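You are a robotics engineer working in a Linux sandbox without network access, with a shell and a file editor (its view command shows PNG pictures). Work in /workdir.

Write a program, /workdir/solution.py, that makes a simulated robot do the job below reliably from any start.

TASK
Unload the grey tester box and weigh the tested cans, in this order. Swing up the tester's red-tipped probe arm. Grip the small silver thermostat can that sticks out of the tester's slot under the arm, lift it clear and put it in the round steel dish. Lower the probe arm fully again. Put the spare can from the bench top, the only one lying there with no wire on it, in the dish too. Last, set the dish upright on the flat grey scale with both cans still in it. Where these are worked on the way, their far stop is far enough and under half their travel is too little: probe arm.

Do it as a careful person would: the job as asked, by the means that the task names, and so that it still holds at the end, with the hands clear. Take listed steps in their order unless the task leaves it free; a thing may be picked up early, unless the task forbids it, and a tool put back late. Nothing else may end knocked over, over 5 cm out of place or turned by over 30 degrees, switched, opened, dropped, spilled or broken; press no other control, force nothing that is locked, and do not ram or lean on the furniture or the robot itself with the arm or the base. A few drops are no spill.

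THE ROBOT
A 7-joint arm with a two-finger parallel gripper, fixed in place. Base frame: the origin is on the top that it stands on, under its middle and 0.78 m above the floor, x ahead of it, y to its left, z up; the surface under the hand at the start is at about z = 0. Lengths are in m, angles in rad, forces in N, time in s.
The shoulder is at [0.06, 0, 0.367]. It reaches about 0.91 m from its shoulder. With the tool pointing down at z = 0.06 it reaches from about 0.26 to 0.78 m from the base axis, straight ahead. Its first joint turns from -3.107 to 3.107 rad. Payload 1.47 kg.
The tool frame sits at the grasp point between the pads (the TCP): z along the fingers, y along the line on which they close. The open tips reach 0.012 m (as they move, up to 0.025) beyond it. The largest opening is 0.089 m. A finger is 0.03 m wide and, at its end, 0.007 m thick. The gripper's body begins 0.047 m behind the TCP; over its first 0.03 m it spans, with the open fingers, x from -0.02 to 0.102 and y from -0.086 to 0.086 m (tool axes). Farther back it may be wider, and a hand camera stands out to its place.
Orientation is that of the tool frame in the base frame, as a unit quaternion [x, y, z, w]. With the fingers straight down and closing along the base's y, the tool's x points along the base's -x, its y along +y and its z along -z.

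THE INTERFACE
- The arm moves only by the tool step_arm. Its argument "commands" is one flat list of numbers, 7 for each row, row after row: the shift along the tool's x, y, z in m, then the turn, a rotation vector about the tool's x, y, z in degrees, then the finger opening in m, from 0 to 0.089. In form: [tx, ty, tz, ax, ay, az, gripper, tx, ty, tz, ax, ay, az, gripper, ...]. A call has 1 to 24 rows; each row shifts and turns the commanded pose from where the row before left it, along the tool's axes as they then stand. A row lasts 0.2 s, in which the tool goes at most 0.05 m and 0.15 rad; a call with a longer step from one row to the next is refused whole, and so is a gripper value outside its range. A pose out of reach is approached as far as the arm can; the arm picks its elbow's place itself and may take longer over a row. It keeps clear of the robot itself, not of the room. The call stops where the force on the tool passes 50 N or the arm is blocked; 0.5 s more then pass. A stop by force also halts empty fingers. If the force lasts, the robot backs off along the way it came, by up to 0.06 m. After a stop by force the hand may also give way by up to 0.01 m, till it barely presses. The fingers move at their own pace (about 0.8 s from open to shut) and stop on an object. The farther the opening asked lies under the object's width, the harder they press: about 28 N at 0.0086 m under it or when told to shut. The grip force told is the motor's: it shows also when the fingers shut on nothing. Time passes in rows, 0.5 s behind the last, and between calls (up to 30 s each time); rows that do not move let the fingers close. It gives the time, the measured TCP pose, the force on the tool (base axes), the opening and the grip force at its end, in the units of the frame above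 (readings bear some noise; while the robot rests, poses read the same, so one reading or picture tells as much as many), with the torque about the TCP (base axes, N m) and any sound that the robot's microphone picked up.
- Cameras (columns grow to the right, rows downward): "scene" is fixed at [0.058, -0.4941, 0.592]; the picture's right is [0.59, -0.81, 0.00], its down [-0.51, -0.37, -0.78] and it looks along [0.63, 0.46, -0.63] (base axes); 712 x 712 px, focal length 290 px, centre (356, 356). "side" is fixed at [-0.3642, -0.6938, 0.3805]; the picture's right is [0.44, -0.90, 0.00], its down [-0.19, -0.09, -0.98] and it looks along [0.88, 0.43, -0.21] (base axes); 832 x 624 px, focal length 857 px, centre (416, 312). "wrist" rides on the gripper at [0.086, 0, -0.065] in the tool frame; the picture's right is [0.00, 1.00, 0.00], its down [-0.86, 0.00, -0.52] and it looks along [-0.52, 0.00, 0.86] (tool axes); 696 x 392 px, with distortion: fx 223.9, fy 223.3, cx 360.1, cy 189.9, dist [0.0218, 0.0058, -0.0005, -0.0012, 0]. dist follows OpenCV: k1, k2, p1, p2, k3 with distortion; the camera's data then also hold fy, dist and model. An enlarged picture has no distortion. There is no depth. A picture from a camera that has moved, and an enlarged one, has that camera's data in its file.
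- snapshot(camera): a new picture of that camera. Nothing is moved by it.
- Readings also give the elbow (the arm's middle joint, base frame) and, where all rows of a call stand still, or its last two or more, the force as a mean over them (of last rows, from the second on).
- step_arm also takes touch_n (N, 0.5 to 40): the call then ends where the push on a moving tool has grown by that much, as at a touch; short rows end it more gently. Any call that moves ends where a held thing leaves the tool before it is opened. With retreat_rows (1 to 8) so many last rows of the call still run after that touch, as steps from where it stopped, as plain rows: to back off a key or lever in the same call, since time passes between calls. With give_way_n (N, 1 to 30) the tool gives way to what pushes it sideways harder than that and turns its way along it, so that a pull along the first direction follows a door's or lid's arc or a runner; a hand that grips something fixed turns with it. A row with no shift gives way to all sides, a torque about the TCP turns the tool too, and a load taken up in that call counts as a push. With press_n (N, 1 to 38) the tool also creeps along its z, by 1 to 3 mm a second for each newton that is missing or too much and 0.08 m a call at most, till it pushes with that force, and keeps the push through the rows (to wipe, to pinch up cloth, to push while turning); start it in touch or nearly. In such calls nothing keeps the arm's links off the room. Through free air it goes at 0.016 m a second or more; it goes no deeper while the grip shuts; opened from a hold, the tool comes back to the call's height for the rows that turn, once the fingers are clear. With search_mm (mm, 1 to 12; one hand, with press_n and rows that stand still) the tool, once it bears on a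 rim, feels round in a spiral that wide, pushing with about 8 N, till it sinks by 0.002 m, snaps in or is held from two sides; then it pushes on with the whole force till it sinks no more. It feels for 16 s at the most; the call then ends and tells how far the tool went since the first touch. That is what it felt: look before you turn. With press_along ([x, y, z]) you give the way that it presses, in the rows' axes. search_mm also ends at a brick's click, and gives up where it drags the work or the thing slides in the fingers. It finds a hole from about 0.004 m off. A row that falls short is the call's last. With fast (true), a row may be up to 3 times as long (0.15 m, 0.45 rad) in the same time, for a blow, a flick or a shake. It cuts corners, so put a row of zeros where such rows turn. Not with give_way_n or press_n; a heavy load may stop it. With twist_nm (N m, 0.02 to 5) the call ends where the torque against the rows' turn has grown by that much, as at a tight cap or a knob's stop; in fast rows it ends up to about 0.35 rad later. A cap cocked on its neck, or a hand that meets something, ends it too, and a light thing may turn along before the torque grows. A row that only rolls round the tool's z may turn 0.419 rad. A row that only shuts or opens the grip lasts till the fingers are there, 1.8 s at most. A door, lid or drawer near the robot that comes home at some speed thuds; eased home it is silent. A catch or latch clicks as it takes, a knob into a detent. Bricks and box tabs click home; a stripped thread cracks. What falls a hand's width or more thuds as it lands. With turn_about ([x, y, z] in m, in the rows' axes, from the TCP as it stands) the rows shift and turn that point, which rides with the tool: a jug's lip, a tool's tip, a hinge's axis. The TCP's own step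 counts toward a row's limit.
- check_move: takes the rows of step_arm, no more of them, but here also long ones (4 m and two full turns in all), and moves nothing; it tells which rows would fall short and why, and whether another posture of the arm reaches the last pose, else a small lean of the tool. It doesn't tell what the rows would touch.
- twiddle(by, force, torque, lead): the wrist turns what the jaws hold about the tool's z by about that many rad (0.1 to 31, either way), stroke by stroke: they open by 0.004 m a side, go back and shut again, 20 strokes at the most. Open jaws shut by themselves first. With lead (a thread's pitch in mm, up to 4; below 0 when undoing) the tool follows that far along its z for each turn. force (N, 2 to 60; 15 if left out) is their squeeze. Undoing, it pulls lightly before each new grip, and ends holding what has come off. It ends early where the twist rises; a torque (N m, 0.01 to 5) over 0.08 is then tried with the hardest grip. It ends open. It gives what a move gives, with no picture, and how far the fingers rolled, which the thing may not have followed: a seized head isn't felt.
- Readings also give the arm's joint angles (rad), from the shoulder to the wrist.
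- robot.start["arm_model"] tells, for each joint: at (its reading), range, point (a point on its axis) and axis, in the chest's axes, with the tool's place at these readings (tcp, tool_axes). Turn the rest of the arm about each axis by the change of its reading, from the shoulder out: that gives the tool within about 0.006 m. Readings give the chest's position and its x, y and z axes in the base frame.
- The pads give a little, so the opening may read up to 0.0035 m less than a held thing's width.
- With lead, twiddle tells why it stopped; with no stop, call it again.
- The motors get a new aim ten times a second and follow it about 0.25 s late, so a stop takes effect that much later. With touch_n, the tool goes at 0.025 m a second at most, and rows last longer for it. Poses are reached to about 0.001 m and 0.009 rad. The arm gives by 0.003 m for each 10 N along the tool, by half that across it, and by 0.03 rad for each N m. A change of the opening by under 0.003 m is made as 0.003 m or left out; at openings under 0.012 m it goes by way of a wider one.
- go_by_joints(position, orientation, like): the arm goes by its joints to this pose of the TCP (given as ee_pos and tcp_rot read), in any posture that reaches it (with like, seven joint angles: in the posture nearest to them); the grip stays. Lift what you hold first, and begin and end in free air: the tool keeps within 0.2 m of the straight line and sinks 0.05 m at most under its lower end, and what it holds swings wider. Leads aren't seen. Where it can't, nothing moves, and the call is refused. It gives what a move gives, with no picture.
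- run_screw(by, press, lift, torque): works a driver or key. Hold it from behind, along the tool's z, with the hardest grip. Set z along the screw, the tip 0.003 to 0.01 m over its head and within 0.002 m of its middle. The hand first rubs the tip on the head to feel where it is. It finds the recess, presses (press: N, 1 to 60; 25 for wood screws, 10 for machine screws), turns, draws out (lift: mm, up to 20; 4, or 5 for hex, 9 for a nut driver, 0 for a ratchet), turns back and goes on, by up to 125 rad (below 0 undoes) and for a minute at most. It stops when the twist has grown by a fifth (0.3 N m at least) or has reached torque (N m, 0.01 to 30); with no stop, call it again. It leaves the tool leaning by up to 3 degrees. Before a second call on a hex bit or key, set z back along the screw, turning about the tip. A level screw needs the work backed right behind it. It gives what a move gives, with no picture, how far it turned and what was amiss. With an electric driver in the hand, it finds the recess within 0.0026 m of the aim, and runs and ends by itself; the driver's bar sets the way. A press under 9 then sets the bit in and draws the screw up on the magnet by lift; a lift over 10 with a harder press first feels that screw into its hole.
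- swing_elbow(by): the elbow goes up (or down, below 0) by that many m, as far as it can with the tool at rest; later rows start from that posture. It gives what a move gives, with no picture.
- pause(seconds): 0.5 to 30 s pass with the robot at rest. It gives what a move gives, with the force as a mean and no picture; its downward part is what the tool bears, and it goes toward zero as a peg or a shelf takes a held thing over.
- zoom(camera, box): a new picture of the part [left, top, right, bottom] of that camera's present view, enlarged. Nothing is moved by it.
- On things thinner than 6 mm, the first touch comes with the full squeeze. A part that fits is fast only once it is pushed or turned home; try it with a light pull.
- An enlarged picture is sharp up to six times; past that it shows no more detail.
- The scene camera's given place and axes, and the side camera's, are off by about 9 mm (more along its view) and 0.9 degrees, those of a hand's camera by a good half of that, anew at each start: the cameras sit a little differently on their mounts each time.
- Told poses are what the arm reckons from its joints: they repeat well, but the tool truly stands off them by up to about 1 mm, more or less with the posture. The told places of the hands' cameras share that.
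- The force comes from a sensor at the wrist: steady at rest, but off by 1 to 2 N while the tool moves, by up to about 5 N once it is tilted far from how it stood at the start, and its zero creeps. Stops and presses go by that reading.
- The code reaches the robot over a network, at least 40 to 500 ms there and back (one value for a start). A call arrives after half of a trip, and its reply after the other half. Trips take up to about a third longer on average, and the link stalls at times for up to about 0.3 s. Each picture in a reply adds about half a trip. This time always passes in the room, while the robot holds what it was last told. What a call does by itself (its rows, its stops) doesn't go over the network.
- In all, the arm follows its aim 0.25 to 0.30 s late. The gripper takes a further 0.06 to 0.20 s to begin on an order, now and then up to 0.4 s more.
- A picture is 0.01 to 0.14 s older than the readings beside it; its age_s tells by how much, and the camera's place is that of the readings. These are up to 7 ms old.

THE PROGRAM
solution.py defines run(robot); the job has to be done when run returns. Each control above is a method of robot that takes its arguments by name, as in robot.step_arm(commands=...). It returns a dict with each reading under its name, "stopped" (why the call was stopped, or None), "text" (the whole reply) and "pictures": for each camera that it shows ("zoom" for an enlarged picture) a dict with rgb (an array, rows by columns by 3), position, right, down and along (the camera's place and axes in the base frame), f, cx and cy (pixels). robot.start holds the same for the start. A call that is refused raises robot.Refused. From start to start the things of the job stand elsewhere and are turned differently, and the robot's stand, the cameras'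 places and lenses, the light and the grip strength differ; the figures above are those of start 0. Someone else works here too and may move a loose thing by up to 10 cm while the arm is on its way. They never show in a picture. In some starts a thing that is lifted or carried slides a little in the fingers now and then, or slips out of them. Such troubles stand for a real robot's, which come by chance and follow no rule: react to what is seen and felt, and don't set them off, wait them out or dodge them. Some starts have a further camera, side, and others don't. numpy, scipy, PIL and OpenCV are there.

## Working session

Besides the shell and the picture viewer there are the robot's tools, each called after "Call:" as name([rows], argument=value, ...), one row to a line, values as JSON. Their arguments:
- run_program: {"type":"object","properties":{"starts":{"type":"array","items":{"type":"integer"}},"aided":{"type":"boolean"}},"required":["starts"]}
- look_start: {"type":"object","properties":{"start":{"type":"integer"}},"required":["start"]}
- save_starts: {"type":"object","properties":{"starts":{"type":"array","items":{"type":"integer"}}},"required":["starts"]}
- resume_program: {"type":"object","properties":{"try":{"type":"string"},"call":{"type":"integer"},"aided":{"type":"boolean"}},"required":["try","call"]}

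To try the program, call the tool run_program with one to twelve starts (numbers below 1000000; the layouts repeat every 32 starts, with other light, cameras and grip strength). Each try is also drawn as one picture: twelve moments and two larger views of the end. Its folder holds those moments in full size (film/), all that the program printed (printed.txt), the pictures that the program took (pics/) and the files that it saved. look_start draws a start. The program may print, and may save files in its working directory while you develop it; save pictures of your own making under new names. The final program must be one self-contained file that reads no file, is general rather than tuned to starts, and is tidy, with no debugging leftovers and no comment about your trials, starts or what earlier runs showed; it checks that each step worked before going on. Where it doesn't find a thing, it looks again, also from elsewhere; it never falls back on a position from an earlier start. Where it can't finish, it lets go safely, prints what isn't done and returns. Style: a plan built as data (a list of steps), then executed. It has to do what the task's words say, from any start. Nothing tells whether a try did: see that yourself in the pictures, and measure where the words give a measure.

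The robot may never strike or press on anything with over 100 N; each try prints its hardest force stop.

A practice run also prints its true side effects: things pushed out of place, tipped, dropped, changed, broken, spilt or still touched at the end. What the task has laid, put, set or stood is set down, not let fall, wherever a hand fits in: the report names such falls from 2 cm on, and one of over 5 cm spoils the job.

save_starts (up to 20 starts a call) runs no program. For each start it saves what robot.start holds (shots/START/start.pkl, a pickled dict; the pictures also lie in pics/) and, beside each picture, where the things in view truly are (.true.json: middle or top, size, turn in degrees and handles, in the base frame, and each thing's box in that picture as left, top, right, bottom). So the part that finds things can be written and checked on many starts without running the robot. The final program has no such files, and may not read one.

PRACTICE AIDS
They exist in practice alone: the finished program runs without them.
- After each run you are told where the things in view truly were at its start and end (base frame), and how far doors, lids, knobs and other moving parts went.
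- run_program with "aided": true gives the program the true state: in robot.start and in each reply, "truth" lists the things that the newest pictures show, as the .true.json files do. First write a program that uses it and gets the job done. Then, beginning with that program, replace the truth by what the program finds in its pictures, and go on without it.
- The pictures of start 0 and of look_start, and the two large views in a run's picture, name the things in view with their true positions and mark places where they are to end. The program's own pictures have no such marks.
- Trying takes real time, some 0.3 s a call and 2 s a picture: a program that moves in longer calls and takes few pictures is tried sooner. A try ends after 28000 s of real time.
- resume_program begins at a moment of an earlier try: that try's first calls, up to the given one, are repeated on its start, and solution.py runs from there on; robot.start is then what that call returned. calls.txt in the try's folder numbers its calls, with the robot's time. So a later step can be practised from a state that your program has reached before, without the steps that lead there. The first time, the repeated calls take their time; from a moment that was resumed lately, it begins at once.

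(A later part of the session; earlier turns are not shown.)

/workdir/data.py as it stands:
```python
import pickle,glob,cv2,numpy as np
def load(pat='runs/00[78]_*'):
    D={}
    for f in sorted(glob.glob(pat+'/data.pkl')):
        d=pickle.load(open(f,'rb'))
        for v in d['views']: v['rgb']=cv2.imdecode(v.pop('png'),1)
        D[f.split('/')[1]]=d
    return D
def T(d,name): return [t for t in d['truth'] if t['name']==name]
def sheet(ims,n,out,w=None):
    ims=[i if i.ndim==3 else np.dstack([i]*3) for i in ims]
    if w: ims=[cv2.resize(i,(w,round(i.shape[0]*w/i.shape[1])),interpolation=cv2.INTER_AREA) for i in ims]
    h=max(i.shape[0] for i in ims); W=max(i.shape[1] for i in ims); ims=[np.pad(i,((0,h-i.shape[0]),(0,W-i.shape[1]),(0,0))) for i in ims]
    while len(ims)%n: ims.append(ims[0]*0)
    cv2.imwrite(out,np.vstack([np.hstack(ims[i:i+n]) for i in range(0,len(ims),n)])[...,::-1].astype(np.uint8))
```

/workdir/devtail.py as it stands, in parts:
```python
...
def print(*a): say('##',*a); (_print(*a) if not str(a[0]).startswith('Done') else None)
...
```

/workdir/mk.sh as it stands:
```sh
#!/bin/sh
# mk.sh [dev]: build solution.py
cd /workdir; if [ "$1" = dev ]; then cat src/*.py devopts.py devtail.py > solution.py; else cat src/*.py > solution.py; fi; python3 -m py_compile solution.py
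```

```bash
cd /workdir && sed -n 1,300p src/60_job.py
```

```text
# ---------------------------------------------------------------- the job

SLOT = np.array([-0.01, -0.044, 0.0505])  # tester frame; z is the tester's top
DISH_FLOOR, DISH_LEAN = 0.014, np.radians(24)
DISH_SKIN = np.array([radius * heading(yaw) + z * UP for yaw in np.arange(0, 2 * np.pi, 0.15)
                      for radius, z in ((0.075, 0.04), (0.058, 0.0))])
ASKEW = SCALE.height / 2  # the level of a dish that stands with one side on the scale

# Boxes in the tester frame: its body, slot, posts, key and switch; the cabinet, bins and lamp beside it.
TESTER_BLOCKS = [
    ((-0.04, -0.104, 0), (0.132, 0.015, 0.05)), ((0.008, -0.066, 0), (0.013, -0.021, 0.056)),
    ((-0.013, -0.066, 0), (0.013, -0.049, 0.056)), ((-0.013, -0.039, 0), (0.013, -0.021, 0.056)),
    ((-0.014, -0.007, 0), (0.014, 0.007, 0.088)), ((0.049, -0.088, 0), (0.115, -0.05, 0.066)),
    ((-0.15, 0.135, 0), (0.35, 0.35, 0.31)), ((-0.9, 0.07, 0), (-0.15, 0.35, 0.13)),
    ((-0.89, -0.08, 0), (-0.69, 0.33, 0.47))]
# Boxes of the level probe arm, about its hinge: bar, knob and pins.
PROBE_BLOCKS = [((-0.006, -0.088, -0.004), (0.006, 0.004, 0.005)), ((-0.009, -0.088, 0), (0.009, -0.069, 0.026)),
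                ((-0.002, -0.054, -0.02), (0.002, -0.034, 0))]
# The robot's own plate and pedestal.
STAND_BLOCKS = [((-0.25, -0.132, 0.065), (0.137, 0.217, 0.1)), ((-0.25, -0.1, 0), (0.1, 0.1, 0.1))]
UNSEEN = Block((-2, -2, -1), (2, 2, 0.47))  # the bench and all on it, until the tester is found
BENCH = (np.array([0.5, 0.0, 0.0]), 0.75)  # where to search: middle and half width


def block_round(thing):
    length, width, height = thing.shape.size
    return Block((-length / 2, -width / 2, 0), (length / 2, width / 2, height), thing.place, turn(UP, thing.yaw))


def can_grasps(can):
    """Ways to take a can across its width, best first: each with the can's axes and its own lean."""
    length, _, height = can.shape.size
    face = grid(np.linspace(-length / 2, length / 2, 16), [0], np.linspace(0, height, 10))
    grasps = []
    for flip, lean, tilt, shift, rise in grid((0, np.pi), np.radians([0, 15, -15, 30, -30, 45, -45]),
                                              np.radians([0, 10, -10, 20, -20]),
                                              np.arange(-0.016, 0.0161, 0.004), (0.002, 0.005, 0.008)):
        square = turn(heading(np.pi / 2), -lean) @ DOWN
        drop = 0.015 * abs(np.sin(lean)) + (can.shape.size[1] / 2 + 0.014) * abs(np.sin(tilt))
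        tip = np.array([shift, 0, rise + drop])
        on_pad = (face - tip) @ square
        cover = np.mean((np.abs(on_pad[:, 0]) < 0.015) & (on_pad[:, 2] < 0))
        if cover > 0.15:
            spin = turn(UP, can.yaw + flip)
            pose = tips_at(can.place + spin @ tip, spin @ turn(heading(0), tilt) @ square)
            upright = tips_at(can.place + spin @ tip, spin @ square)
            cost = -min(cover, 0.7) + 0.25 * abs(lean) + 0.8 * abs(tilt) + 3 * abs(shift) + 4 * rise
            grasps.append((cost + 0.08 * abs(to_polar(pose)[5]), pose, upright))
    return [grasp[1:] for grasp in sorted(grasps, key=lambda grasp: grasp[0])]


def rim_grasp(foot, yaw, flip):
    """The pose that pinches the dish's wall on the side yaw, fingers along the wall's slope."""
    out = heading(yaw)
    axes = axes_from(-UP * np.cos(DISH_LEAN) - out * np.sin(DISH_LEAN), flip * np.cross(UP, out))
    return tips_at(foot + 0.0725 * out + 0.041 * UP + 0.024 * axes[:, 2], axes)


def gazing(eye, target):
    """The pose that puts the camera at eye, with target in the part of its view above the fingers."""
    axes = axes_from(target - eye, level(eye)) @ axes_from(GAZE, heading(0)).T
    return Pose(eye - axes @ CAMERA, axes)


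class Job:
    """The steps of the job and what has been seen so far."""

    def __init__(self, robot):
        self.robot, self.hand = robot, Hand(robot)
        self.mount = np.zeros(6)
        self.tester = self.dish = self.scale = self.pan = None
        self.probe = PROBE_DOWN
        self.on_bench, self.in_dish, self.cans_taken = [], [], 0

    # -- getting about

    def furniture(self):
        stand = [Block(*corners) for corners in STAND_BLOCKS]
        if self.tester is None:
            return stand + [UNSEEN]
        return stand + [Block(*corners, self.tester.origin, self.tester.axes) for corners in TESTER_BLOCKS]

    def obstacles(self, dish=True):
        things = self.furniture()
        if self.tester:
            swung = turn(self.tester.side, -self.probe) @ self.tester.axes
            things += [Block(*corners, self.tester.at(HINGE), swung) for corners in PROBE_BLOCKS]
        if self.scale:
            things.append(block_round(self.scale))
        if self.dish and dish:
            things += [DishWall(self.dish.place), *map(block_round, self.in_dish)]
        return things

    def approach(self, choices, clear=lambda poses: True):
        """Go to the first pose of the first choice (a list of poses) that is clear and in reach."""
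        hand, tries = self.hand, 0
        for index, poses in enumerate(choices):
            if tries < 20 and all(map(hand.model.at_ease, poses)) and clear(poses):
                tries += 1
                if hand.cross_to(poses[0], self.obstacles()) and hand.can_reach(poses):
                    hand.move(poses[0], 0.04)
                    return index
        raise OutOfReach("no clear pose is in reach")

    # -- looking

    def view(self, target, width):
        """An enlarged wrist picture that spans this width at the target."""
        lens = self.robot.start["pictures"]["wrist"]
        place, axes = self.hand.pose()
        local = ((target - place) @ axes - CAMERA) @ CAMERA_AXES
        size = np.array(lens["rgb"].shape[1::-1])
        half = size / size[0] * np.clip(width / 2 * lens["f"] / local[2], 60, 205)
        middle = np.clip((lens["cx"], lens["cy"]) + lens["f"] * local[:2] / local[2], half, size - half)
        box = [int(value) for value in (*(middle - half), *(middle + half))]
        return View(self.robot.zoom(camera="wrist", box=box)["pictures"]["zoom"], self.mount)

    def look_from(self, eyes, target, width):
        """A view of the target from the first of these places that the camera can get to."""
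        if self.hand.load is None:
            self.hand.opening = OPEN
        self.approach([[gazing(eye, target)] for eye in eyes])
        return self.view(target, width)

    def look(self, target, height, width, aside=0.0):
        """A view from this height, as nearly from above the target as the arm can."""
        over = level(target) + aside * unit(np.cross(UP, target))
        rings = ((0.42, 0.8, 0), (0.46, 0.74, 0), (0.5, 0.68, 0.06), (0.5, 0.6, 0.15), (0.5, 0.6, 0.3))
        return self.look_from([unit(over) * np.clip(span(over), nearest, farthest) + (height + rise) * UP
                               for nearest, farthest, rise in rings], target, width)

    def look_twice(self, target, height, width):
        return [self.look(target, height, width, aside) for aside in (-0.035, 0.035)]

    def scan(self, back, height):
        """Overlapping views along the bench, on the line this far back of the tester's hinge."""
        base = self.tester.local(np.zeros(3))[0]
        sides = np.linspace(0.1, base + 0.26, max(2, int(np.ceil((-0.16 - base) / 0.17)) + 1))
        targets = [self.tester.at((side, back, 0)) for side in sides]
        return [self.look(target, height, 1.0) for target in targets if abs(bearing(target)) < 1.4]

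    def searches(self, near):
        """Ever wider sets of fresh views, starting about the place where a thing was."""
        if near is not None:
            yield self.look_twice(level(near), 0.4, 0.75)
        for back, height in ((-0.25, 0.42), (-0.1, 0.45), (-0.38, 0.38), (-0.2, 0.55)):
            yield self.scan(back, height)

    def foot_under(self, point):
        """Where a can that fell from this point would come to rest."""
        if self.dish and span(point - self.dish.place) < 0.065:
            return level(point, self.dish.place[2] + DISH_FLOOR)
        if Block(*TESTER_BLOCKS[0]).distance(level(self.tester.local(point), 0.02)[None]) < 0:
            return level(point, SLOT[2])
        if self.scale and block_round(self.scale).distance(level(point, 0.009)[None]) < 0:
            return level(point, SCALE.height)
        return level(point)

    def weigh_up(self, thing):
        """Lower the score of a find whose edges may well be the furniture's."""
        def room(points):
            return min(block.distance(points) for block in self.furniture())

        length, width, height = thing.shape.size
        if thing.place[2] < 0.01:
            free = room(level(thing.place, 0.005)[None])
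            doubts = int(free < min(length, width) / 2 + 0.008) + int(free < 0)
        else:
            corners = rectangle(length - 0.004, width - 0.004, height - 0.006) @ turn(UP, thing.yaw).T
            doubts = int(room(thing.place + corners) < 0)
        return thing._replace(score=thing.score - 0.25 * doubts)

    def guesses(self, views, shapes, levels=(BENCH,), count=2):
        """Likely places of a thing anywhere in these views, best first."""
        return distinct([self.weigh_up(refine([view], guess, 2 * shape.step)) for view in views for shape in shapes
                         for centre, half in levels for guess in sweep(view, shape, centre, half, count)])

    def bare_cans(self, views, dropped=False):
        """What look like cans in these views, first those with no wire."""
        levels = [BENCH]
        if dropped:
            levels.append((self.tester.at((0.045, -0.045, SLOT[2])), 0.1))
            levels += [(self.scale.place + SCALE.height * UP, 0.14)] if self.scale else []
        cans = [can for can in self.guesses(views, CANS if dropped else CANS[:1], levels, 12)
                if can.score > 0.55 and abs(self.foot_under(can.place)[2] - can.place[2]) < 0.002]
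        return sorted(cans, key=lambda can: wire_strength(views, can) > 0.12)

    def inspect_cans(self, foot, half):
        """The cans with no wire that a close look finds about this place, best first."""
        views = self.look_twice(foot + 0.01 * UP, foot[2] + 0.27, 0.2)
        cans = distinct([self.weigh_up(refine(views, guess, 0.002)) for view in views for shape in CANS
                         for guess in sweep(view, shape, foot, half, 4)])
        return [can for can in cans if can.score > 0.67 and (foot[2] > 0 or wire_strength(views, can) < 0.15)]

    def find_can(self, near, others, dropped):
        """A can with no wire that is none of these others; the search begins at near."""
        def is_new(can):
            apart = not self.dish or span(can.place - self.dish.place) > 0.06
            return apart and all(span(can.place - other.place) > 0.012 for other in others)

        def places():
            if near is not None:
                yield self.foot_under(near), 0.04
            tried = []
            for number, views in enumerate(self.searches(near)):
                cans = filter(is_new, self.bare_cans(views, dropped or number > 1))
                for can in [can for can in cans if sum(span(can.place - old) < 0.008 for old in tried) < 2][:4]:
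                    tried.append(can.place)
                    yield can.place, 0.015

        for foot, half in places():
            for can in filter(is_new, self.inspect_cans(foot, half)):
                return can
        raise Trouble("no can without a wire was found")

    def inspect_dish(self, place):
        """See the dish and the cans in it closely; False if it is not near this place."""
        levels = [0.0, ASKEW, SCALE.height] if self.scale and span(place - self.scale.place) < 0.2 else [0.0]
        for _ in range(2):
            views = self.look_twice(level(place, 0.04), 0.3, 0.4)
            fits = [best_fit(views, DISH, level(place, z), 0.11) for z in levels]
            dish = max(filter(None, fits), key=lambda fit: fit.score, default=None)
            if dish is None or dish.score < 0.35:
                return False
            if span(dish.place - place) < 0.025:
                break
            place = dish.place
        if dish.score < 0.6:
            return False
        self.dish = dish
        self.count_cans(views)
        return True

    def count_cans(self, views):
        """Note the cans in the dish; its floor is a mirror, on which they show only from some sides."""
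        floor, guesses = self.dish.place + DISH_FLOOR * UP, []
        for aside in (None, -0.1, 0.1, -0.05, 0.05):
            fresh = views if aside is None else [self.look(floor, 0.27, 0.2, aside)]
            views = views if aside is None else views + fresh
            guesses += [guess for view in fresh for shape in CANS for guess in sweep(view, shape, floor, 0.055, 5)
                        if span(guess.place - floor) < 0.055]
            self.in_dish = []
            for can in distinct([refine_apart(views, guess) for guess in guesses]):
                gap = min((span(can.place - other.place) for other in self.in_dish), default=1.0)
                if can.score > np.interp(gap, (0.011, 0.024), (0.75, 0.52)):  # near a can it may be its image
                    self.in_dish.append(can)
            if len(self.in_dish) + (self.hand.load is not None) >= self.cans_taken:
                return

    def inspect_scale(self, place):
        views = self.look_twice(level(place, SCALE.height), 0.38, 0.65)
        scale = best_fit(views, SCALE, level(place), 0.11)
        if scale is None or scale.score < 0.55:
            return False
        pan, button = scale_pan(views, scale)
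        if button < 0.15:
            return False
        self.scale, self.pan = scale, pan
        return True

    def find_large(self, name, shape, known, inspect):
        if known and inspect(known.place):
            return
        for views in self.searches(known and known.place):
            for guess in self.guesses(views, [shape])[:3]:
                if inspect(guess.place):
                    return
        raise Trouble(f"the {name} was not found")

    def find_dish(self):
        self.find_large("dish", DISH, self.dish, self.inspect_dish)

    def find_scale(self):
        self.find_large("scale", SCALE, self.scale, self.inspect_scale)

    def see_probe(self):
        """Measure the probe arm's angle from where its red knob shows."""
        eyes = [self.tester.at((side, back, z)) for z in (0.33, 0.41)
                for side, back in ((-0.16, -0.06), (0.14, -0.08), (-0.1, -0.17), (0.08, -0.17))]
        for first in range(4):
            angle = probe_angle(self.look_from(eyes[first:], self.tester.at((0, -0.03, 0.11)), 0.32), self.tester)
            if angle is not None:
                self.probe = angle
                return
        raise Trouble("the probe arm's red tip was not seen")

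    def dish_shift(self):
        """A last look from just over the dish: how far off it stands, or None if it has been moved."""
        seen = best_fit([self.view(self.dish.place + DISH.height * UP, 0.3)], DISH, self.dish.place, 0.11)
        if seen and seen.score > 0.28 and span(seen.place - self.dish.place) < 0.007:
            return seen.place - self.dish.place
        return None

    # -- the steps

    def find_tester(self):
        """Look over the bench from high up, then calibrate the camera on the tester."""
        hand = self.hand
        place, axes = hand.aim
        hand.send([Pose(level(place * max(1, 0.4 / span(place)), 0.53), axes)], 0.04)
```

```bash
cd /workdir && sed -n 300,600p src/60_job.py; cat devtail.py
```

```text
        hand.send([Pose(level(place * max(1, 0.4 / span(place)), 0.53), axes)], 0.04)
        hand.aim = hand.pose()
        for radius, yaw in ((0.55, 0.0), (0.5, bearing(place)), (0.45, 0.3), (0.45, -0.3)):
            upright = from_polar([radius, yaw, 0.53, 0.0, -0.22, 0.0])
            if hand.swing(upright, hand.model.angles(upright), np.inf):
                break
        for radius, yaw in ((0.68, 0.1), (0.7, -0.55), (0.8, 0.4), (0.6, 0.9), (0.6, -1.1), (0.4, 0.0)):
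            rough = spot_tester(self.look(radius * heading(yaw), 0.62, 1.2))
            if rough and self.calibrate_on(rough):
                return
        raise Trouble("the tester was not found")

    def calibrate_on(self, rough):
        self.tester, views = rough, []
        for roll, distance in ((0.0, 0.27), (-1.2, 0.15), (0.0, 0.15), (1.2, 0.15)):
            target = self.tester.at((0.028, -0.05, 0.07))
            choices = []
            for lean in (0.45, 0.6, 0.25):
                axes = from_polar([1, bearing(target), 0, 0, -lean, roll]).axes
                choices.append([Pose(target - axes @ (0.03, 0, distance), axes)])
            self.approach(choices)
            views.append(self.view(target, 0.28))
            self.tester = spot_tester(views[0]) or rough
        mount, tester, misfit = calibrate(views, self.tester)
        self.mount, self.tester = (mount, tester) if misfit < 0.001 else (np.zeros(6), None)
        return self.tester is not None

    def survey_bench(self):
        """Note where the dish, the scale and the spare can are."""
        views = self.scan(-0.25, 0.42)
        self.scale = next(iter(self.guesses(views, [SCALE])), None)
        self.dish = next(iter(self.guesses(views, [DISH])), None)
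        self.on_bench = self.bare_cans(views)

    def swing_probe(self, goal):
        """Take the probe arm by its red knob and lead it round its hinge to a stop."""
        hand, tester = self.hand, self.tester
        self.see_probe()
        if abs(self.probe - goal) < np.radians(2.5):
            return
        angles = np.linspace(self.probe, goal - np.radians(4) * (goal == PROBE_DOWN), 19)
        leans = sorted(grid((-1, 1), np.radians([0, 6, -6, 12, -12, 18, -18]), np.radians([0, 12, 24, 32])),
                       key=lambda choice: 2 * abs(choice[1]) + choice[2] + 0.3 * choice[0])
        choices = []
        for flip, lean, pitch in leans:
            axes = turn(tester.side, pitch) @ turn(tester.back, -lean) @ axes_from(-UP, flip * tester.back)
            arc = [tips_at(tester.on_probe(MARKS[RED][0], angle) + 0.012 * axes[:, 2], axes) for angle in angles]
            choices.append([backed(arc[0], 0.06), *arc, backed(arc[-1], 0.06)])
        hand.opening = 0.04
        skin, fixed = hand.skin(), self.furniture()
        chosen = self.approach([[*poses[:-1:6], *poses[-2:]] for poses in choices],
                               lambda poses: clearance(poses, skin, fixed) > 0.004)
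        _, start, *arc, away = choices[chosen]
        if hand.feel(start, 5, 0.005) > 0.004:
            hand.move(backed(start, 0.06))
            raise Trouble("something is in the way of the knob")
        hand.take(0.008)
        if 0.013 < hand.width() < 0.027:
            hand.send(arc, 0.008)
        hand.grip(0.036)
        hand.move(backed(hand.aim, 0.06))
        self.probe = goal
        self.see_probe()
        if abs(self.probe - goal) > np.radians(2.5 if goal == PROBE_DOWN else 6):
            raise Trouble(f"the probe arm stands at {np.degrees(self.probe):.0f} degrees")

    def pick_can(self, can, count):
        """Grip the job's can number count and lift it; gives the upright grasp, relative to the can's foot."""
        hand = self.hand
        length, width, height = can.shape.size
        hand.opening = width + 0.014
        skin, obstacles = hand.skin(), self.obstacles()
        grasps = can_grasps(can)
        for margin in (0.0025, 0.0005):
            try:
                chosen = self.approach(
                    [[backed(pose, 0.07), pose, shifted(pose, 0.035 * UP)] for pose, _ in grasps],
                    lambda poses: clearance([*poses, backed(poses[1], 0.012), backed(poses[1], 0.035)],
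                                            skin, obstacles) > margin - 0.001)
                break
            except OutOfReach:
                if margin < 0.001:
                    raise
        seen = refine([self.view(can.place + 0.01 * UP, 0.13)], can)
        if seen.score < 0.5:
            raise Trouble("the can is no longer where it was seen")
        grasp, upright = (shifted(pose, seen.place - can.place) for pose in grasps[chosen])
        hand.move(backed(grasp, 0.028))
        idle = hand.force()
        short = hand.feel(grasp, 4)
        if short < 0.005:
            hand.take(0)
        if short >= 0.005 or not width - 0.0045 < hand.width() < width + 0.003:
            hand.grip(width + 0.014)
            hand.move(backed(grasp, 0.07))
            raise Trouble("the fingers missed the can")
        upright = backed(upright, short)
        body = box_skin((-length / 2, -width / 2, 0), (length / 2, width / 2, height), 0.005)
        hand.load = (seen.place + body @ turn(UP, seen.yaw).T - upright.place) @ upright.axes
        self.cans_taken = count
        hand.draw_up(0.035, idle)
        hand.move(backed(hand.aim, 0.03))
        return shifted(upright, -seen.place)

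    def lay_in_dish(self, hold):
        """Set the held can down on the dish's floor, clear of the wall and of any other can."""
        hand = self.hand
        release = hand.width() + 0.011
        for attempt in range(4):
            floor = self.dish.place + DISH_FLOOR * UP
            skin, obstacles = hand.skin(release), self.obstacles()
            spots = []
            for angle, offset, yaw in grid(np.arange(-np.pi, np.pi, np.pi / 6), (0.018, 0.028),
                                           np.arange(0, 2 * np.pi, np.pi / 4)):
                spot = floor + offset * heading(yaw)
                pose = turned(shifted(hold, spot), spot, angle)
                room = clearance([pose, shifted(pose, 0.015 * UP)], skin, obstacles)
                cost = -min(room, 0.012) * 100 + 0.1 * abs(angle) + 0.15 * abs(to_polar(pose)[5]) + 10 * offset
                spots += [(cost, pose)] if room > 0.002 else []
            poses = [pose for _, pose in sorted(spots, key=lambda spot: spot[0])]
            pose = poses[self.approach([[shifted(pose, 0.047 * UP), pose] for pose in poses])]
            shift = self.dish_shift()
            if shift is not None:
                pose = shifted(pose, shift)
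                hand.move(shifted(pose, 0.04 * UP))
                above = hand.feel(shifted(pose, -0.008 * UP), 3) - 0.008
                if -0.007 < above < 0.013 + 0.003 * attempt:
                    hand.let_go(release)
                    hand.move(shifted(hand.aim, 0.07 * UP))
                    return
                hand.move(shifted(pose, 0.07 * UP))
            self.find_dish()
        raise Trouble("the can found no place on the dish's floor")

    def put_can(self, count, origin, others=()):
        """Fetch a can from origin, or from where it left the hand, so that the dish holds count cans."""
        self.find_dish()
        dropped = self.cans_taken >= count
        if not dropped or len(self.in_dish) < count:
            can = self.find_can(self.hand.left_at if dropped else origin, others, dropped)
            self.lay_in_dish(self.pick_can(can, count))
            self.find_dish()
        if len(self.in_dish) < count:
            raise Trouble("the can is not seen in the dish")

    def unload_tester(self):
        self.put_can(1, self.tester.at(SLOT), self.on_bench)

    def add_spare(self):
        self.put_can(2, self.on_bench[0].place if self.on_bench else None)

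    def dish_is_on_pan(self):
        return span(self.dish.place - self.pan) < 0.02 and self.dish.place[2] > 0.01

    def weigh_dish(self):
        """Set the dish on the middle of the scale's pan, after fetching back any can that fell out of it."""
        self.find_dish()
        if len(self.in_dish) < 2 and self.dish.place[2] != ASKEW:
            self.add_spare()
        self.find_scale()
        if not self.dish_is_on_pan():
            self.carry_dish(*self.grip_dish())
            self.find_scale()
            self.find_dish()
        if not self.dish_is_on_pan():
            raise Trouble("the dish is not on the middle of the scale")
        if len(self.in_dish) < 2:
            raise Trouble("both cans are not seen in the dish")

    def dish_routes(self, skin, obstacles):
        """Level ways to the pan, least turning first: the poses from before the grasp to after the release."""
        foot, at_ease = self.dish.place, self.hand.model.at_ease
        plans = []
        for yaw, flip, spin in grid(np.arange(0, 2 * np.pi, np.pi / 12), (-1, 1), np.radians(np.arange(-120, 121, 15))):
            grasp = rim_grasp(foot, yaw, flip)
            end = turned(shifted(grasp, self.pan - foot), self.pan, spin)
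            if at_ease(grasp) and at_ease(end):
                rolls = to_polar(grasp)[5], to_polar(end)[5]
                if abs(rolls[0] - rolls[1]) < 2.4:
                    plans.append((abs(spin) + 0.3 * max(map(abs, rolls)), grasp, spin))
        routes = []
        for _, grasp, spin in sorted(plans, key=lambda plan: plan[0])[:150]:
            body = np.concatenate([skin, (foot + DISH_SKIN - grasp.place) @ grasp.axes])
            for height in (0.05, 0.085, 0.13):
                feet = np.linspace(level(foot, height), level(self.pan, height), 10)
                way = [turned(shifted(grasp, at - foot), at, angle) for at, angle in zip(feet, np.linspace(0, spin, 10))]
                if clearance(way, body, obstacles) > 0.008:
                    end = shifted(way[-1], (self.pan[2] - height) * UP)
                    routes.append([backed(grasp, 0.07), grasp, *way, end, backed(end, 0.07)])
                    break
        return routes

    def grip_dish(self):
        """Pinch the dish's wall; gives the way to over the pan and the pose on it."""
        hand = self.hand
        hand.opening = 0.03
        skin, others = hand.skin(), self.obstacles(dish=False)
        cans = list(map(block_round, self.in_dish))
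        routes = self.dish_routes(skin, others)
        chosen = self.approach(routes, lambda poses: clearance(poses[:2], skin, others + cans) > 0.006
                               and clearance(poses[-2:], skin, others) > 0.008)
        _, grasp, *way, end, _ = routes[chosen]
        body = (self.dish.place + DISH_SKIN - grasp.place) @ grasp.axes
        shift = self.dish_shift()
        if shift is None:
            raise Trouble("the dish is no longer where it was seen")
        grasp = shifted(grasp, shift)
        hand.move(backed(grasp, 0.034))
        short = hand.feel(grasp, 4)
        if short < 0.01:
            hand.take(0)
        if short >= 0.01 or not 0.002 < hand.width() < 0.012:
            hand.grip(0.03)
            hand.move(backed(grasp, 0.07))
            raise Trouble("the fingers missed the dish's rim")
        hand.load = body
        return [backed(pose, short) for pose in way], backed(end, short)

    def carry_dish(self, way, end):
        """Carry the dish for as long as it hangs free, and lower it until something bears it."""
        hand = self.hand
        standing = hand.force()[2]
        hand.send(way[:1], 0.008)
        hanging = hand.force()[2]
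        for pose in way[1:]:
            if hand.force()[2] > min(hanging + 1.5, standing - 1):
                raise Trouble("the dish does not hang free")
            hand.send([pose], 0.015, 0.07)
        for depth in np.arange(0.004, 0.03, 0.004):
            if hand.feel(shifted(end, -depth * UP), 8) > 0 or hand.force()[2] > hanging + 2:
                break
        hand.let_go(0.026)
        self.dish, self.in_dish = self.dish._replace(place=self.pan), []
        hand.move(backed(hand.aim, 0.07), step=0.015)

    def stand_clear(self):
        """Set down whatever is held, open the fingers and rise."""
        hand = self.hand
        if hand.load is not None:
            lowest = (hand.aim.place + hand.load @ hand.aim.axes.T)[:, 2].min()
            hand.feel(shifted(hand.aim, -(lowest + 0.005) * UP), 5, 0.005)
            hand.let_go(hand.width() + 0.012)
        elif hand.opening < 0.02:
            hand.grip(0.03)
        if hand.aim.place[2] < 0.2:
            hand.send([backed(hand.aim, 0.08)], 0.02)


Step = namedtuple("Step", "what action arguments tries")

PLAN = [
    Step("find the tester", Job.find_tester, (), 2),
    Step("look over the bench", Job.survey_bench, (), 2),
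    Step("swing up the probe arm", Job.swing_probe, (PROBE_UP,), 4),
    Step("put the tester's can in the dish", Job.unload_tester, (), 6),
    Step("lower the probe arm", Job.swing_probe, (PROBE_DOWN,), 4),
    Step("put the spare can in the dish", Job.add_spare, (), 6),
    Step("set the dish on the scale", Job.weigh_dish, (), 6),
    Step("move the hand clear", Job.stand_clear, (), 1),
]


def attempt(job, step):
    """Try a step until its own checks pass; False if they never do."""
    for _ in range(step.tries):
        try:
            step.action(job, *step.arguments)
            return True
        except (Trouble, job.robot.Refused) as trouble:
            print(f"{step.what}: {trouble}")
        try:
            job.stand_clear()
        except (Trouble, job.robot.Refused) as trouble:
            print(f"letting go: {trouble}")
    return False


def run(robot):
    job = Job(robot)
    for index, step in enumerate(PLAN):
        if not attempt(job, step):
            print("Not done: " + "; ".join(left.what for left in PLAN[index:-1]))
            return
        print(f"Done: {step.what}")


# ---- development wrapper (never in the final file)
import pickle, time, sys
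_run=run; LOG=[]; OUT=[]; TRUTH={}
def say(*a): OUT.append(' '.join(str(x) for x in a))
_print=print
def print(*a): say('##',*a); (_print(*a) if not str(a[0]).startswith('Done') else None)
def mm(v): return np.round(np.asarray(v)*1000,1).tolist()
def who(n=2):
    f=sys._getframe(n); names=[]
    while f and len(names)<5:
        if f.f_code.co_name not in ('wrapped','call','<listcomp>','<genexpr>','send','attempt','run','<module>','_run_code','_run_module_as_main'): names.append(f.f_code.co_name)
        f=f.f_back
    return names
class Spy:
    def __init__(s,r): s.r=r; s.start=r.start; s.Refused=r.Refused; s.n=0; s.truth=r.start.get('truth',[])
    def __getattr__(s,name):
        def call(**kw):
            w=who()
            try: rep=getattr(s.r,name)(**kw)
            except s.Refused as e: say(s.n,'REFUSED',name,w,str(e)[:200]); raise
            s.n+=1
            if name=='zoom':
                z=dict(rep['pictures']['zoom']); z['png']=cv2.imencode('.png',z.pop('rgb'))[1]; z['tag']='calib' if 'calibrate_on' in w else ' '.join(w); z['n']=s.n; z['truth']=rep.get('truth',[]); LOG.append(z); s.truth=z['truth']
            elif name=='check_move':
                if 'would fall short' in rep: say(s.n,'check',rep['text'][:150])
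            else:
                extra=[x[:150] for x in rep['text'].split('\n') if ':' not in x[:22] and not x.startswith(('joints allow','stopped in'))]
                if name=='go_by_joints' and np.abs(np.array(kw['like'])-rep['joint angles']).max()>0.15: say(s.n,'POSTURE',np.round(kw['like'],2).tolist(),rep['joint angles'])
                if rep['elbow'][2]<0.45: say(s.n,'ELBOW',rep['elbow'])
                if not {'approach','cross_to'}&set(w) or extra or rep['stopped']:
                    say(s.n,f"t{rep['time']}",'/'.join(w[:3]),mm(rep['ee_pos']),'F',rep['force'],'T',rep['wrist_torque'],'g',rep['opening'],(rep['stopped'] or '')[:70],extra or '')
            return rep
        return call
def near(job,name,p):
    ts=[t for t in job.robot.truth if t['name']==name]
    if not ts: return ''
    t=min(ts,key=lambda t:span(np.array(t['centre'])-p)); return f"true {t['centre']} {t.get('yaw')} tilt {t.get('tilt')} err {span(np.array(t['centre'])-p)*1000:.1f}"
def fs(f): return f"{mm(f.place)} {np.degrees(f.yaw):.0f} h{f.shape.height} s{f.score:.2f}" if f else None
def spy(name,show):
    old=getattr(Job,name)
    def wrapped(job,*a,**k):
        r=old(job,*a,**k); say('  >',job.robot.n,name,show(job,r)); return r
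    setattr(Job,name,wrapped)
spy('calibrate_on',lambda j,r:(r,mm(j.mount),j.tester and (mm(j.tester.origin),round(np.degrees(j.tester.yaw),2))))
_sb=PLAN[1].action
def survey(j): _sb(j); say('  > survey',fs(j.scale),fs(j.dish))
PLAN[1]=PLAN[1]._replace(action=survey)
spy('see_probe',lambda j,r:(round(np.degrees(j.probe),1),[t['now'] for t in j.robot.truth if t['name']=='probe arm']))
spy('inspect_cans',lambda j,r:([fs(c) for c in r],near(j,'thermostat can',r[0].place) if r else None))
spy('count_cans',lambda j,r:[fs(c) for c in j.in_dish])
spy('bare_cans',lambda j,r:[fs(c) for c in r[:5]])
spy('inspect_dish',lambda j,r:(r,fs(j.dish),j.dish and near(j,'steel parts dish',j.dish.place)))
spy('inspect_scale',lambda j,r:(r,fs(j.scale),j.scale and near(j,'counting scale',j.scale.place)))
_approach=Job.approach
def approach(job,choices,*a):
    i=_approach(job,choices,*a); w=who()
    if w[0] not in ('look','look_from','calibrate_on','see_probe'): say('  > approach',w[0],i,'lean/roll',np.degrees(to_polar(choices[i][0])[3:]).round().tolist(),'q',np.round(job.hand.reading['joint angles'],1).tolist())
    return i
Job.approach=approach
spy('dish_shift',lambda j,r:None if r is None else mm(r))
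_refine=refine
def refine(views,guess,*a):
    r=_refine(views,guess,*a); w=who()
    if w[0] in ('pick_can',): say('  > last look',w[0],mm(r.place-guess.place),round(r.score,2))
    return r
def drop(hand,wide=0.012):
    say('DEV DROP at',mm(hand.pose().place))
    r=hand.robot; r.step_arm(commands=[0]*6+[hand.width()+wide]); rep=r.step_arm(commands=([0]*6+[0.0])*2); hand.note(rep,hand.aim)
def install(opt):
    """opt: (kind, nth, share)"""
    kind,nth,share=opt; state={'n':0}
    def due(): state['n']+=1; return state['n']==nth
    if kind=='lift':
        old=Hand.draw_up
        def f(h,*a):
            old(h,*a)
            if due(): h.move(backed(h.aim,0.03*share+0.001)); drop(h)
        Hand.draw_up=f
    if kind=='carry':
        old=Hand.swing
        def f(h,goal,angles,*a):
            if h.load is not None and due():
                q=np.array(h.reading['joint angles']); q=q+(angles-q)*share; old(h,h.model.tool_pose(q),q); drop(h)
            return old(h,goal,angles,*a)
        Hand.swing=f
    if kind in('dish','dishfall'):
        old=Hand.send
        def f(h,poses,*a,**k):
            r=old(h,poses,*a,**k)
            if a==(0.015,0.07) and due(): drop(h,0.012 if kind=='dish' else 0.06)
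            return r
        Hand.send=f
    if kind=='fool_scale':
        old=Job.grip_dish
        def f(j):
            if due(): d=share*unit(level(j.dish.place-j.pan)); j.pan=j.pan+d; j.scale=j.scale._replace(place=j.scale.place+d); say('DEV FOOL')
            return old(j)
        Job.grip_dish=f
    if kind in('fool_dish','fool_can'):
        name='pick_can' if kind=='fool_can' else share; old=getattr(Job,name)
        def f(j,*a):
            if due():
                d=0.07*unit(level(j.dish.place)); say('DEV FOOL')
                if kind=='fool_dish': j.dish=j.dish._replace(place=j.dish.place-d); j.in_dish=[c._replace(place=c.place-d) for c in j.in_dish]
                else: a=(a[0]._replace(place=a[0].place+d),*a[1:]); j.on_bench=[a[0]]
            return old(j,*a)
        setattr(Job,name,f)
def run(robot):
    import itertools
    key=[t['centre'] for t in robot.start.get('truth',[]) if t['name']=='steel parts dish']
    for where,opts in OPTS:
        if key and span(np.subtract(key[0][:2],where))<0.004:
            for o in opts: install(o)
    t0=time.process_time()
    try: _run(Spy(robot))
    finally:
        say('cpu',time.process_time()-t0)
        open('log.txt','w').write('\n'.join(OUT).replace(', ',',')+'\n')
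        pickle.dump({'views':LOG,'truth':robot.start.get('truth',[])},open('data.pkl','wb'))
```

```bash
cd /workdir && cat t8.py t5.py rs.py && ls runs | tail -12 && ./mk.sh && python3 t8.py 2>&1 | tail -40
```

```text
import sys,re,time
from data import *
from t5 import setup
from solution import *
def leaning(lean):
    ax=turn(heading(np.pi/2),lean); up=0.057*np.sin(lean)*UP
    sides=[s@ax.T+up for s in ring_sides(0.0745,0.041)]
    h=float(np.concatenate(sides)[...,2].mean())
    sh=Shape(sides,(0.149,0.149,h),np.arange(0,2*np.pi,np.pi/8),0.002); sh.lean=lean
    return sh
LS=[leaning(np.radians(a)) for a in (5,9,13,17,21,25)]
D=load('runs/022_*')
for k,d in D.items():
    mount,tester=setup(k); vs=[v for v in d['views'] if 'inspect_dish' in v['tag'].split()[:5] and 'count_cans' not in v['tag']]; n=0
    for a,b in list(zip(vs[::2],vs[1::2]))[3:]:
        tr=[t for t in a['truth'] if t['name']=='steel parts dish']
        if not tr or span(np.subtract(tr[0]['centre'],a['position']))>0.2 or n>3: continue
        n+=1; c=np.array(tr[0]['centre']); V=[View(a,mount),View(b,mount)]; t0=time.time()
        lv=[best_fit(V,DISH,level(c,z),0.11) for z in (0,0.018)]
        base=max(filter(None,lv),key=lambda f:f.score)
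        t0=time.time()
        fits=[max((refine(V,Found(sh,level(base.place),yaw,0),0.012) for yaw in np.arange(0,2*np.pi,np.pi/2)+tester.yaw),key=lambda f:f.score) for sh in LS]
        print(k,a['n'],c,tr[0]['tilt'],'level',[f and round(f.score,2) for f in lv],'%.0f'%(1000*span(base.place-c)),'lean',[round(f.score,2) for f in fits],[(np.round(f.place[:2],3).tolist(),round(np.degrees(f.yaw))) for f in [max(fits,key=lambda f:f.score)]],round(time.time()-t0,1))
import sys,re
from data import *
import solution as S
from solution import *
def setup(k):
    L=open(f'runs/{k}/log.txt').read()
    m=re.search(r'calibrate_on \(True,(\[.*?\]),\((\[.*?\]),(?:np.float64\()?(-?[\d.]+)',L)
    return np.array(eval(m[1]))/1000, S.Tester(*np.array(eval(m[2]))[:2]/1000,np.radians(float(m[3])))
def purity(view,channel):
    rgb = view.rgb
    rival = {RED: rgb[..., GREEN], GREEN: rgb[..., [RED, BLUE]].max(-1), BLUE: rgb[..., RED]}[channel]
    purity = (rgb[..., channel] - rival) / (rgb[..., channel] + 15)
    if channel == RED:
        copper = rgb[..., GREEN] - rgb[..., BLUE] > 0.22 * (rgb[..., RED] - rgb[..., BLUE])
        purity[copper] = 0
    return purity
if __name__=='__main__':
  D=load('runs/01[0-5]_*')
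  body=np.array([MARKS[RED][0]+0.009*heading(y)+z*UP for y in np.arange(0,2*np.pi,np.pi/12) for z in np.linspace(-0.01,0.01,6)])-HINGE
  for k,d in D.items():
    if 'calibrate_on (True' not in open(f'runs/{k}/log.txt').read(): continue
    mount,tester=setup(k); out=[]
    for v in [v for v in d['views'] if 'see_probe' in v['tag']]:
        tr=[t['now'] for t in v['truth'] if t['name']=='probe arm']
        V=S.View(v,mount)
        angles=np.radians(np.arange(-10,110,0.5))
        pts=np.array([tester.at(HINGE+body@turn((1,0,0),PROBE_DOWN-a).T) for a in angles])
        red=np.clip((purity(V,RED)-0.06)/0.14,0,1).astype(np.float32)
        sc=V.sample(pts,red).mean(1)
        top=sc>sc.max()-0.05
        out.append(f"{tr[0] if tr else None}:{np.degrees(angles[sc.argmax()]):.1f}/{np.degrees(angles[top].mean()):.1f}({sc.max():.2f})")
    print(k,*out)
"""rs.py NNN : short summary of dev logs"""
import sys,glob,re,numpy as np
for f in sorted(glob.glob(f'runs/{sys.argv[1]}_*/log.txt'),key=lambda f:int(re.findall(r'start(\d+)',f)[0])):
    L=open(f).read().split('\n'); print('=====',f.split('/')[1],L[-2][:9]); F=[]; ex=[]
    for l in L:
        m=re.search(r'^(\d+) t\S+ (\S+) \S+ F (\[.*?\])',l)
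        if m: F.append((round(float(np.linalg.norm(eval(m[3])))),int(m[1]),m[2].split('/')[-1]))
        if l.startswith('## ') and 'Done:' not in l or re.match(r'\d+ (REFUSED|check)',l) or (m and re.search(r"\['|stopped(?! in row \d+: the force on the tool changed)",l)): print('  ',l[:230])
        if 'calibrate_on' in l and 'False' in l or 'inspect_' in l and re.search('False|None',l): print('  ',l[:150])
        if 'last look' in l: ex.append(l.split()[3][:3]+l.split()[-1]+('' if np.abs(eval(l.split()[4])).max()<2.5 else l.split()[4]))
    print('   F',sorted(F)[::-1][:3],' '.join(ex))
    print('   counts',[re.findall(r' s(\d\.\d+)',l) for l in L if 'count_cans' in l].__repr__().replace("'",'').replace(' ',''),'err',max([float(x) for l in L for x in re.findall(r'err (\d+\.\d)',l)]+[0]))
019_start262
020_start262
021_start130
021_start229
021_start262
021_start295
021_start64
021_start97
022_start130
022_start295
022_start64
022_start97
022_start130 189 [ 0.336 -0.426  0.021] 0 level [0.86, 0.3] 1 lean [0.7, 0.53, 0.48, 0.47, 0.45, 0.44] [([0.335, -0.426], 6)] 8.2
022_start130 197 [ 0.336 -0.426  0.021] 0 level [0.87, 0.3] 1 lean [0.7, 0.51, 0.49, 0.47, 0.44, 0.44] [([0.336, -0.425], -30)] 9.8
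022_start130 262 [ 0.416 -0.462  0.035] 22 level [0.49, 0.35] 2 lean [0.54, 0.52, 0.52, 0.64, 0.61, 0.54] [([0.419, -0.464], 134)] 8.8
022_start130 278 [ 0.416 -0.462  0.035] 22 level [0.52, 0.35] 3 lean [0.56, 0.52, 0.53, 0.66, 0.66, 0.54] [([0.422, -0.462], 150)] 8.0
022_start295 189 [ 0.557 -0.002  0.021] 0 level [0.8, 0.31] 3 lean [0.76, 0.56, 0.49, 0.45, 0.41, 0.43] [([0.554, 0.0], -23)] 7.8
022_start295 197 [ 0.557 -0.002  0.021] 0 level [0.81, 0.31] 2 lean [0.76, 0.54, 0.49, 0.46, 0.45, 0.44] [([0.554, -0.0], -21)] 7.6
022_start295 235 [0.663 0.014 0.035] 21 level [0.34, 0.24] 7 lean [0.39, 0.37, 0.31, 0.28, 0.25, 0.26] [([0.652, 0.016], -2)] 8.5
022_start295 251 [0.663 0.014 0.035] 21 level [0.53, 0.38] 4 lean [0.56, 0.56, 0.55, 0.59, 0.7, 0.53] [([0.666, 0.019], 192)] 7.1
022_start64 195 [ 0.492 -0.428  0.021] 0 level [0.78, 0.32] 1 lean [0.84, 0.56, 0.52, 0.47, 0.42, 0.44] [([0.491, -0.428], 10)] 7.7
022_start64 203 [ 0.492 -0.428  0.021] 0 level [0.78, 0.31] 1 lean [0.86, 0.56, 0.51, 0.46, 0.43, 0.41] [([0.491, -0.428], 10)] 8.7
022_start64 239 [ 0.517 -0.473  0.025] 5 level [0.52, 0.27] 2 lean [0.61, 0.47, 0.4, 0.35, 0.35, 0.35] [([0.516, -0.469], -63)] 8.1
022_start64 247 [ 0.517 -0.473  0.025] 5 level [0.67, 0.32] 3 lean [0.9, 0.82, 0.6, 0.52, 0.48, 0.43] [([0.519, -0.473], 155)] 7.5
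022_start97 193 [0.342 0.025 0.021] 0 level [0.8, 0.29] 2 lean [0.75, 0.64, 0.54, 0.53, 0.41, 0.41] [([0.345, 0.026], 240)] 8.1
022_start97 201 [0.342 0.025 0.021] 0 level [0.81, 0.32] 1 lean [0.73, 0.62, 0.53, 0.48, 0.42, 0.4] [([0.343, 0.025], 236)] 8.1
Traceback (most recent call last):
  File "/workdir/t8.py", line 20, in <module>
    base=max(filter(None,lv),key=lambda f:f.score)
ValueError: max() iterable argument is empty
```

```bash
cd /workdir && python3 - <<'E'
import json
t=json.load(open('shots/0/pics/'+[f for f in __import__('os').listdir('shots/0/pics') if 'scene' in f and 'true' in f][0]))
for x in (t if isinstance(t,list) else t.get('things',t)): print(x)
E
cat moved.py; ls runs/016_start64
```

```text
{'name': 'probe arm', 'centre': [0.651, -0.375, 0.081], 'handles': [[0.633, -0.392, 0.091]], 'moves': 'turns', 'axis': [-0.71, 0.71, 0.0], 'pivot': [0.689, -0.337, 0.08], 'now': -3.0, 'shut_open': [-3.0, 100.0], 'box': [444, 363, 463, 388]}
{'name': 'thermostat can', 'centre': [0.651, -0.361, 0.06], 'size': [0.03, 0.009, 0.018], 'yaw': -45.0, 'tilt': 0, 'foot_top_z': [0.051, 0.069], 'box': [441, 378, 453, 385]}
{'name': 'steel parts dish', 'centre': [0.491, -0.428, 0.021], 'size': [0.15, 0.146, 0.042], 'yaw': -127.0, 'tilt': 0, 'foot_top_z': [0.0, 0.042], 'box': [414, 413, 481, 472]}
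{'name': 'thermostat can', 'centre': [0.248, -0.127, 0.009], 'size': [0.03, 0.009, 0.018], 'yaw': -10.0, 'tilt': 0, 'foot_top_z': [0.0, 0.018], 'box': [272, 448, 286, 462]}
{'name': 'counting scale pan', 'top': [0.593, -0.588, 0.018], 'size': [0.146, 0.14], 'yaw': -45.0}
{'name': 'red parts bin', 'centre': [0.484, 0.144, 0.063], 'size': [0.15, 0.235, 0.125], 'yaw': -45.0, 'tilt': 0, 'foot_top_z': [0.0, 0.125], 'handles': [[0.403, 0.063, 0.065]], 'box': [238, 309, 301, 388]}
{'name': 'thermostat', 'centre': [0.394, -0.05, 0.009], 'size': [0.03, 0.009, 0.018], 'yaw': 54.0, 'tilt': 0, 'foot_top_z': [0.0, 0.018], 'box': [297, 396, 303, 409]}
{'name': 'thermostat', 'centre': [0.443, -0.051, 0.009], 'size': [0.03, 0.009, 0.018], 'yaw': 37.0, 'tilt': 0, 'foot_top_z': [0.0, 0.018], 'box': [310, 386, 315, 398]}
{'name': 'sleeve offcut', 'centre': [0.315, 0.159, 0.002], 'size': [0.041, 0.005, 0.005], 'yaw': -57.0, 'tilt': 0, 'foot_top_z': [0.0, 0.005]}
{'name': 'lead wire', 'centre': [0.282, 0.116, 0.002], 'corners': [[0.143, 0.296, 0.001], [0.143, 0.296, 0.001], [0.441, -0.047, 0.009], [0.441, -0.047, 0.009]], 'top_z': 0.009, 'box': [157, 391, 310, 410]}
{'name': 'bench lamp', 'centre': [0.22, 0.305, 0.228], 'size': [0.17, 0.374, 0.456], 'yaw': -45.0, 'tilt': 0, 'foot_top_z': [0.0, 0.456], 'box': [33, 243, 212, 384]}
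{'name': 'sleeve offcut', 'centre': [0.291, 0.199, 0.002], 'size': [0.033, 0.005, 0.005], 'yaw': -87.0, 'tilt': 0, 'foot_top_z': [0.0, 0.005]}
{'name': 'lead wire', 'centre': [0.232, 0.044, 0.002], 'corners': [[0.404, -0.108, 0.009], [0.079, 0.214, 0.001], [0.079, 0.214, 0.001], [0.404, -0.108, 0.009]], 'top_z': 0.009, 'box': [188, 409, 318, 435]}
{'name': 'thermostat', 'centre': [0.407, -0.111, 0.009], 'size': [0.03, 0.009, 0.018], 'yaw': 46.0, 'tilt': 0, 'foot_top_z': [0.0, 0.018], 'box': [317, 403, 322, 416]}
{'name': 'thermostat', 'centre': [0.352, -0.109, 0.009], 'size': [0.03, 0.009, 0.018], 'yaw': 52.0, 'tilt': 0, 'foot_top_z': [0.0, 0.018], 'box': [302, 415, 308, 429]}
{'name': 'lead wire', 'centre': [0.221, 0.106, 0.002], 'corners': [[0.39, -0.048, 0.009], [0.066, 0.274, 0.001], [0.066, 0.274, 0.001], [0.39, -0.048, 0.009]], 'top_z': 0.009, 'box': [177, 403, 297, 425]}
"""moved.py pat: position history of things in aided logs"""
import sys,pickle,glob,numpy as np
for f in sorted(glob.glob(f'runs/{sys.argv[1]}_*/data.pkl')):
    d=pickle.load(open(f,'rb')); seen={}; out=[]
    for v in [{'n':0,'truth':d['truth']}]+d['views']:
        for t in v['truth']:
            if 'centre' not in t: continue
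            L=seen.setdefault(t['name'],[])
            if all(np.linalg.norm(np.subtract(t['centre'],c))>0.006 for n,c in L): L.append((v['n'],t['centre']))
    print(f.split('/')[1],{k:len(L) for k,L in seen.items() if len(L)>1})
    if len(sys.argv)>2:
        for k in sys.argv[2:]: print('   ',k,seen.get(k))
calls.txt
data.pkl
film
film.png
log.txt
pics
printed.txt
solution.py
```

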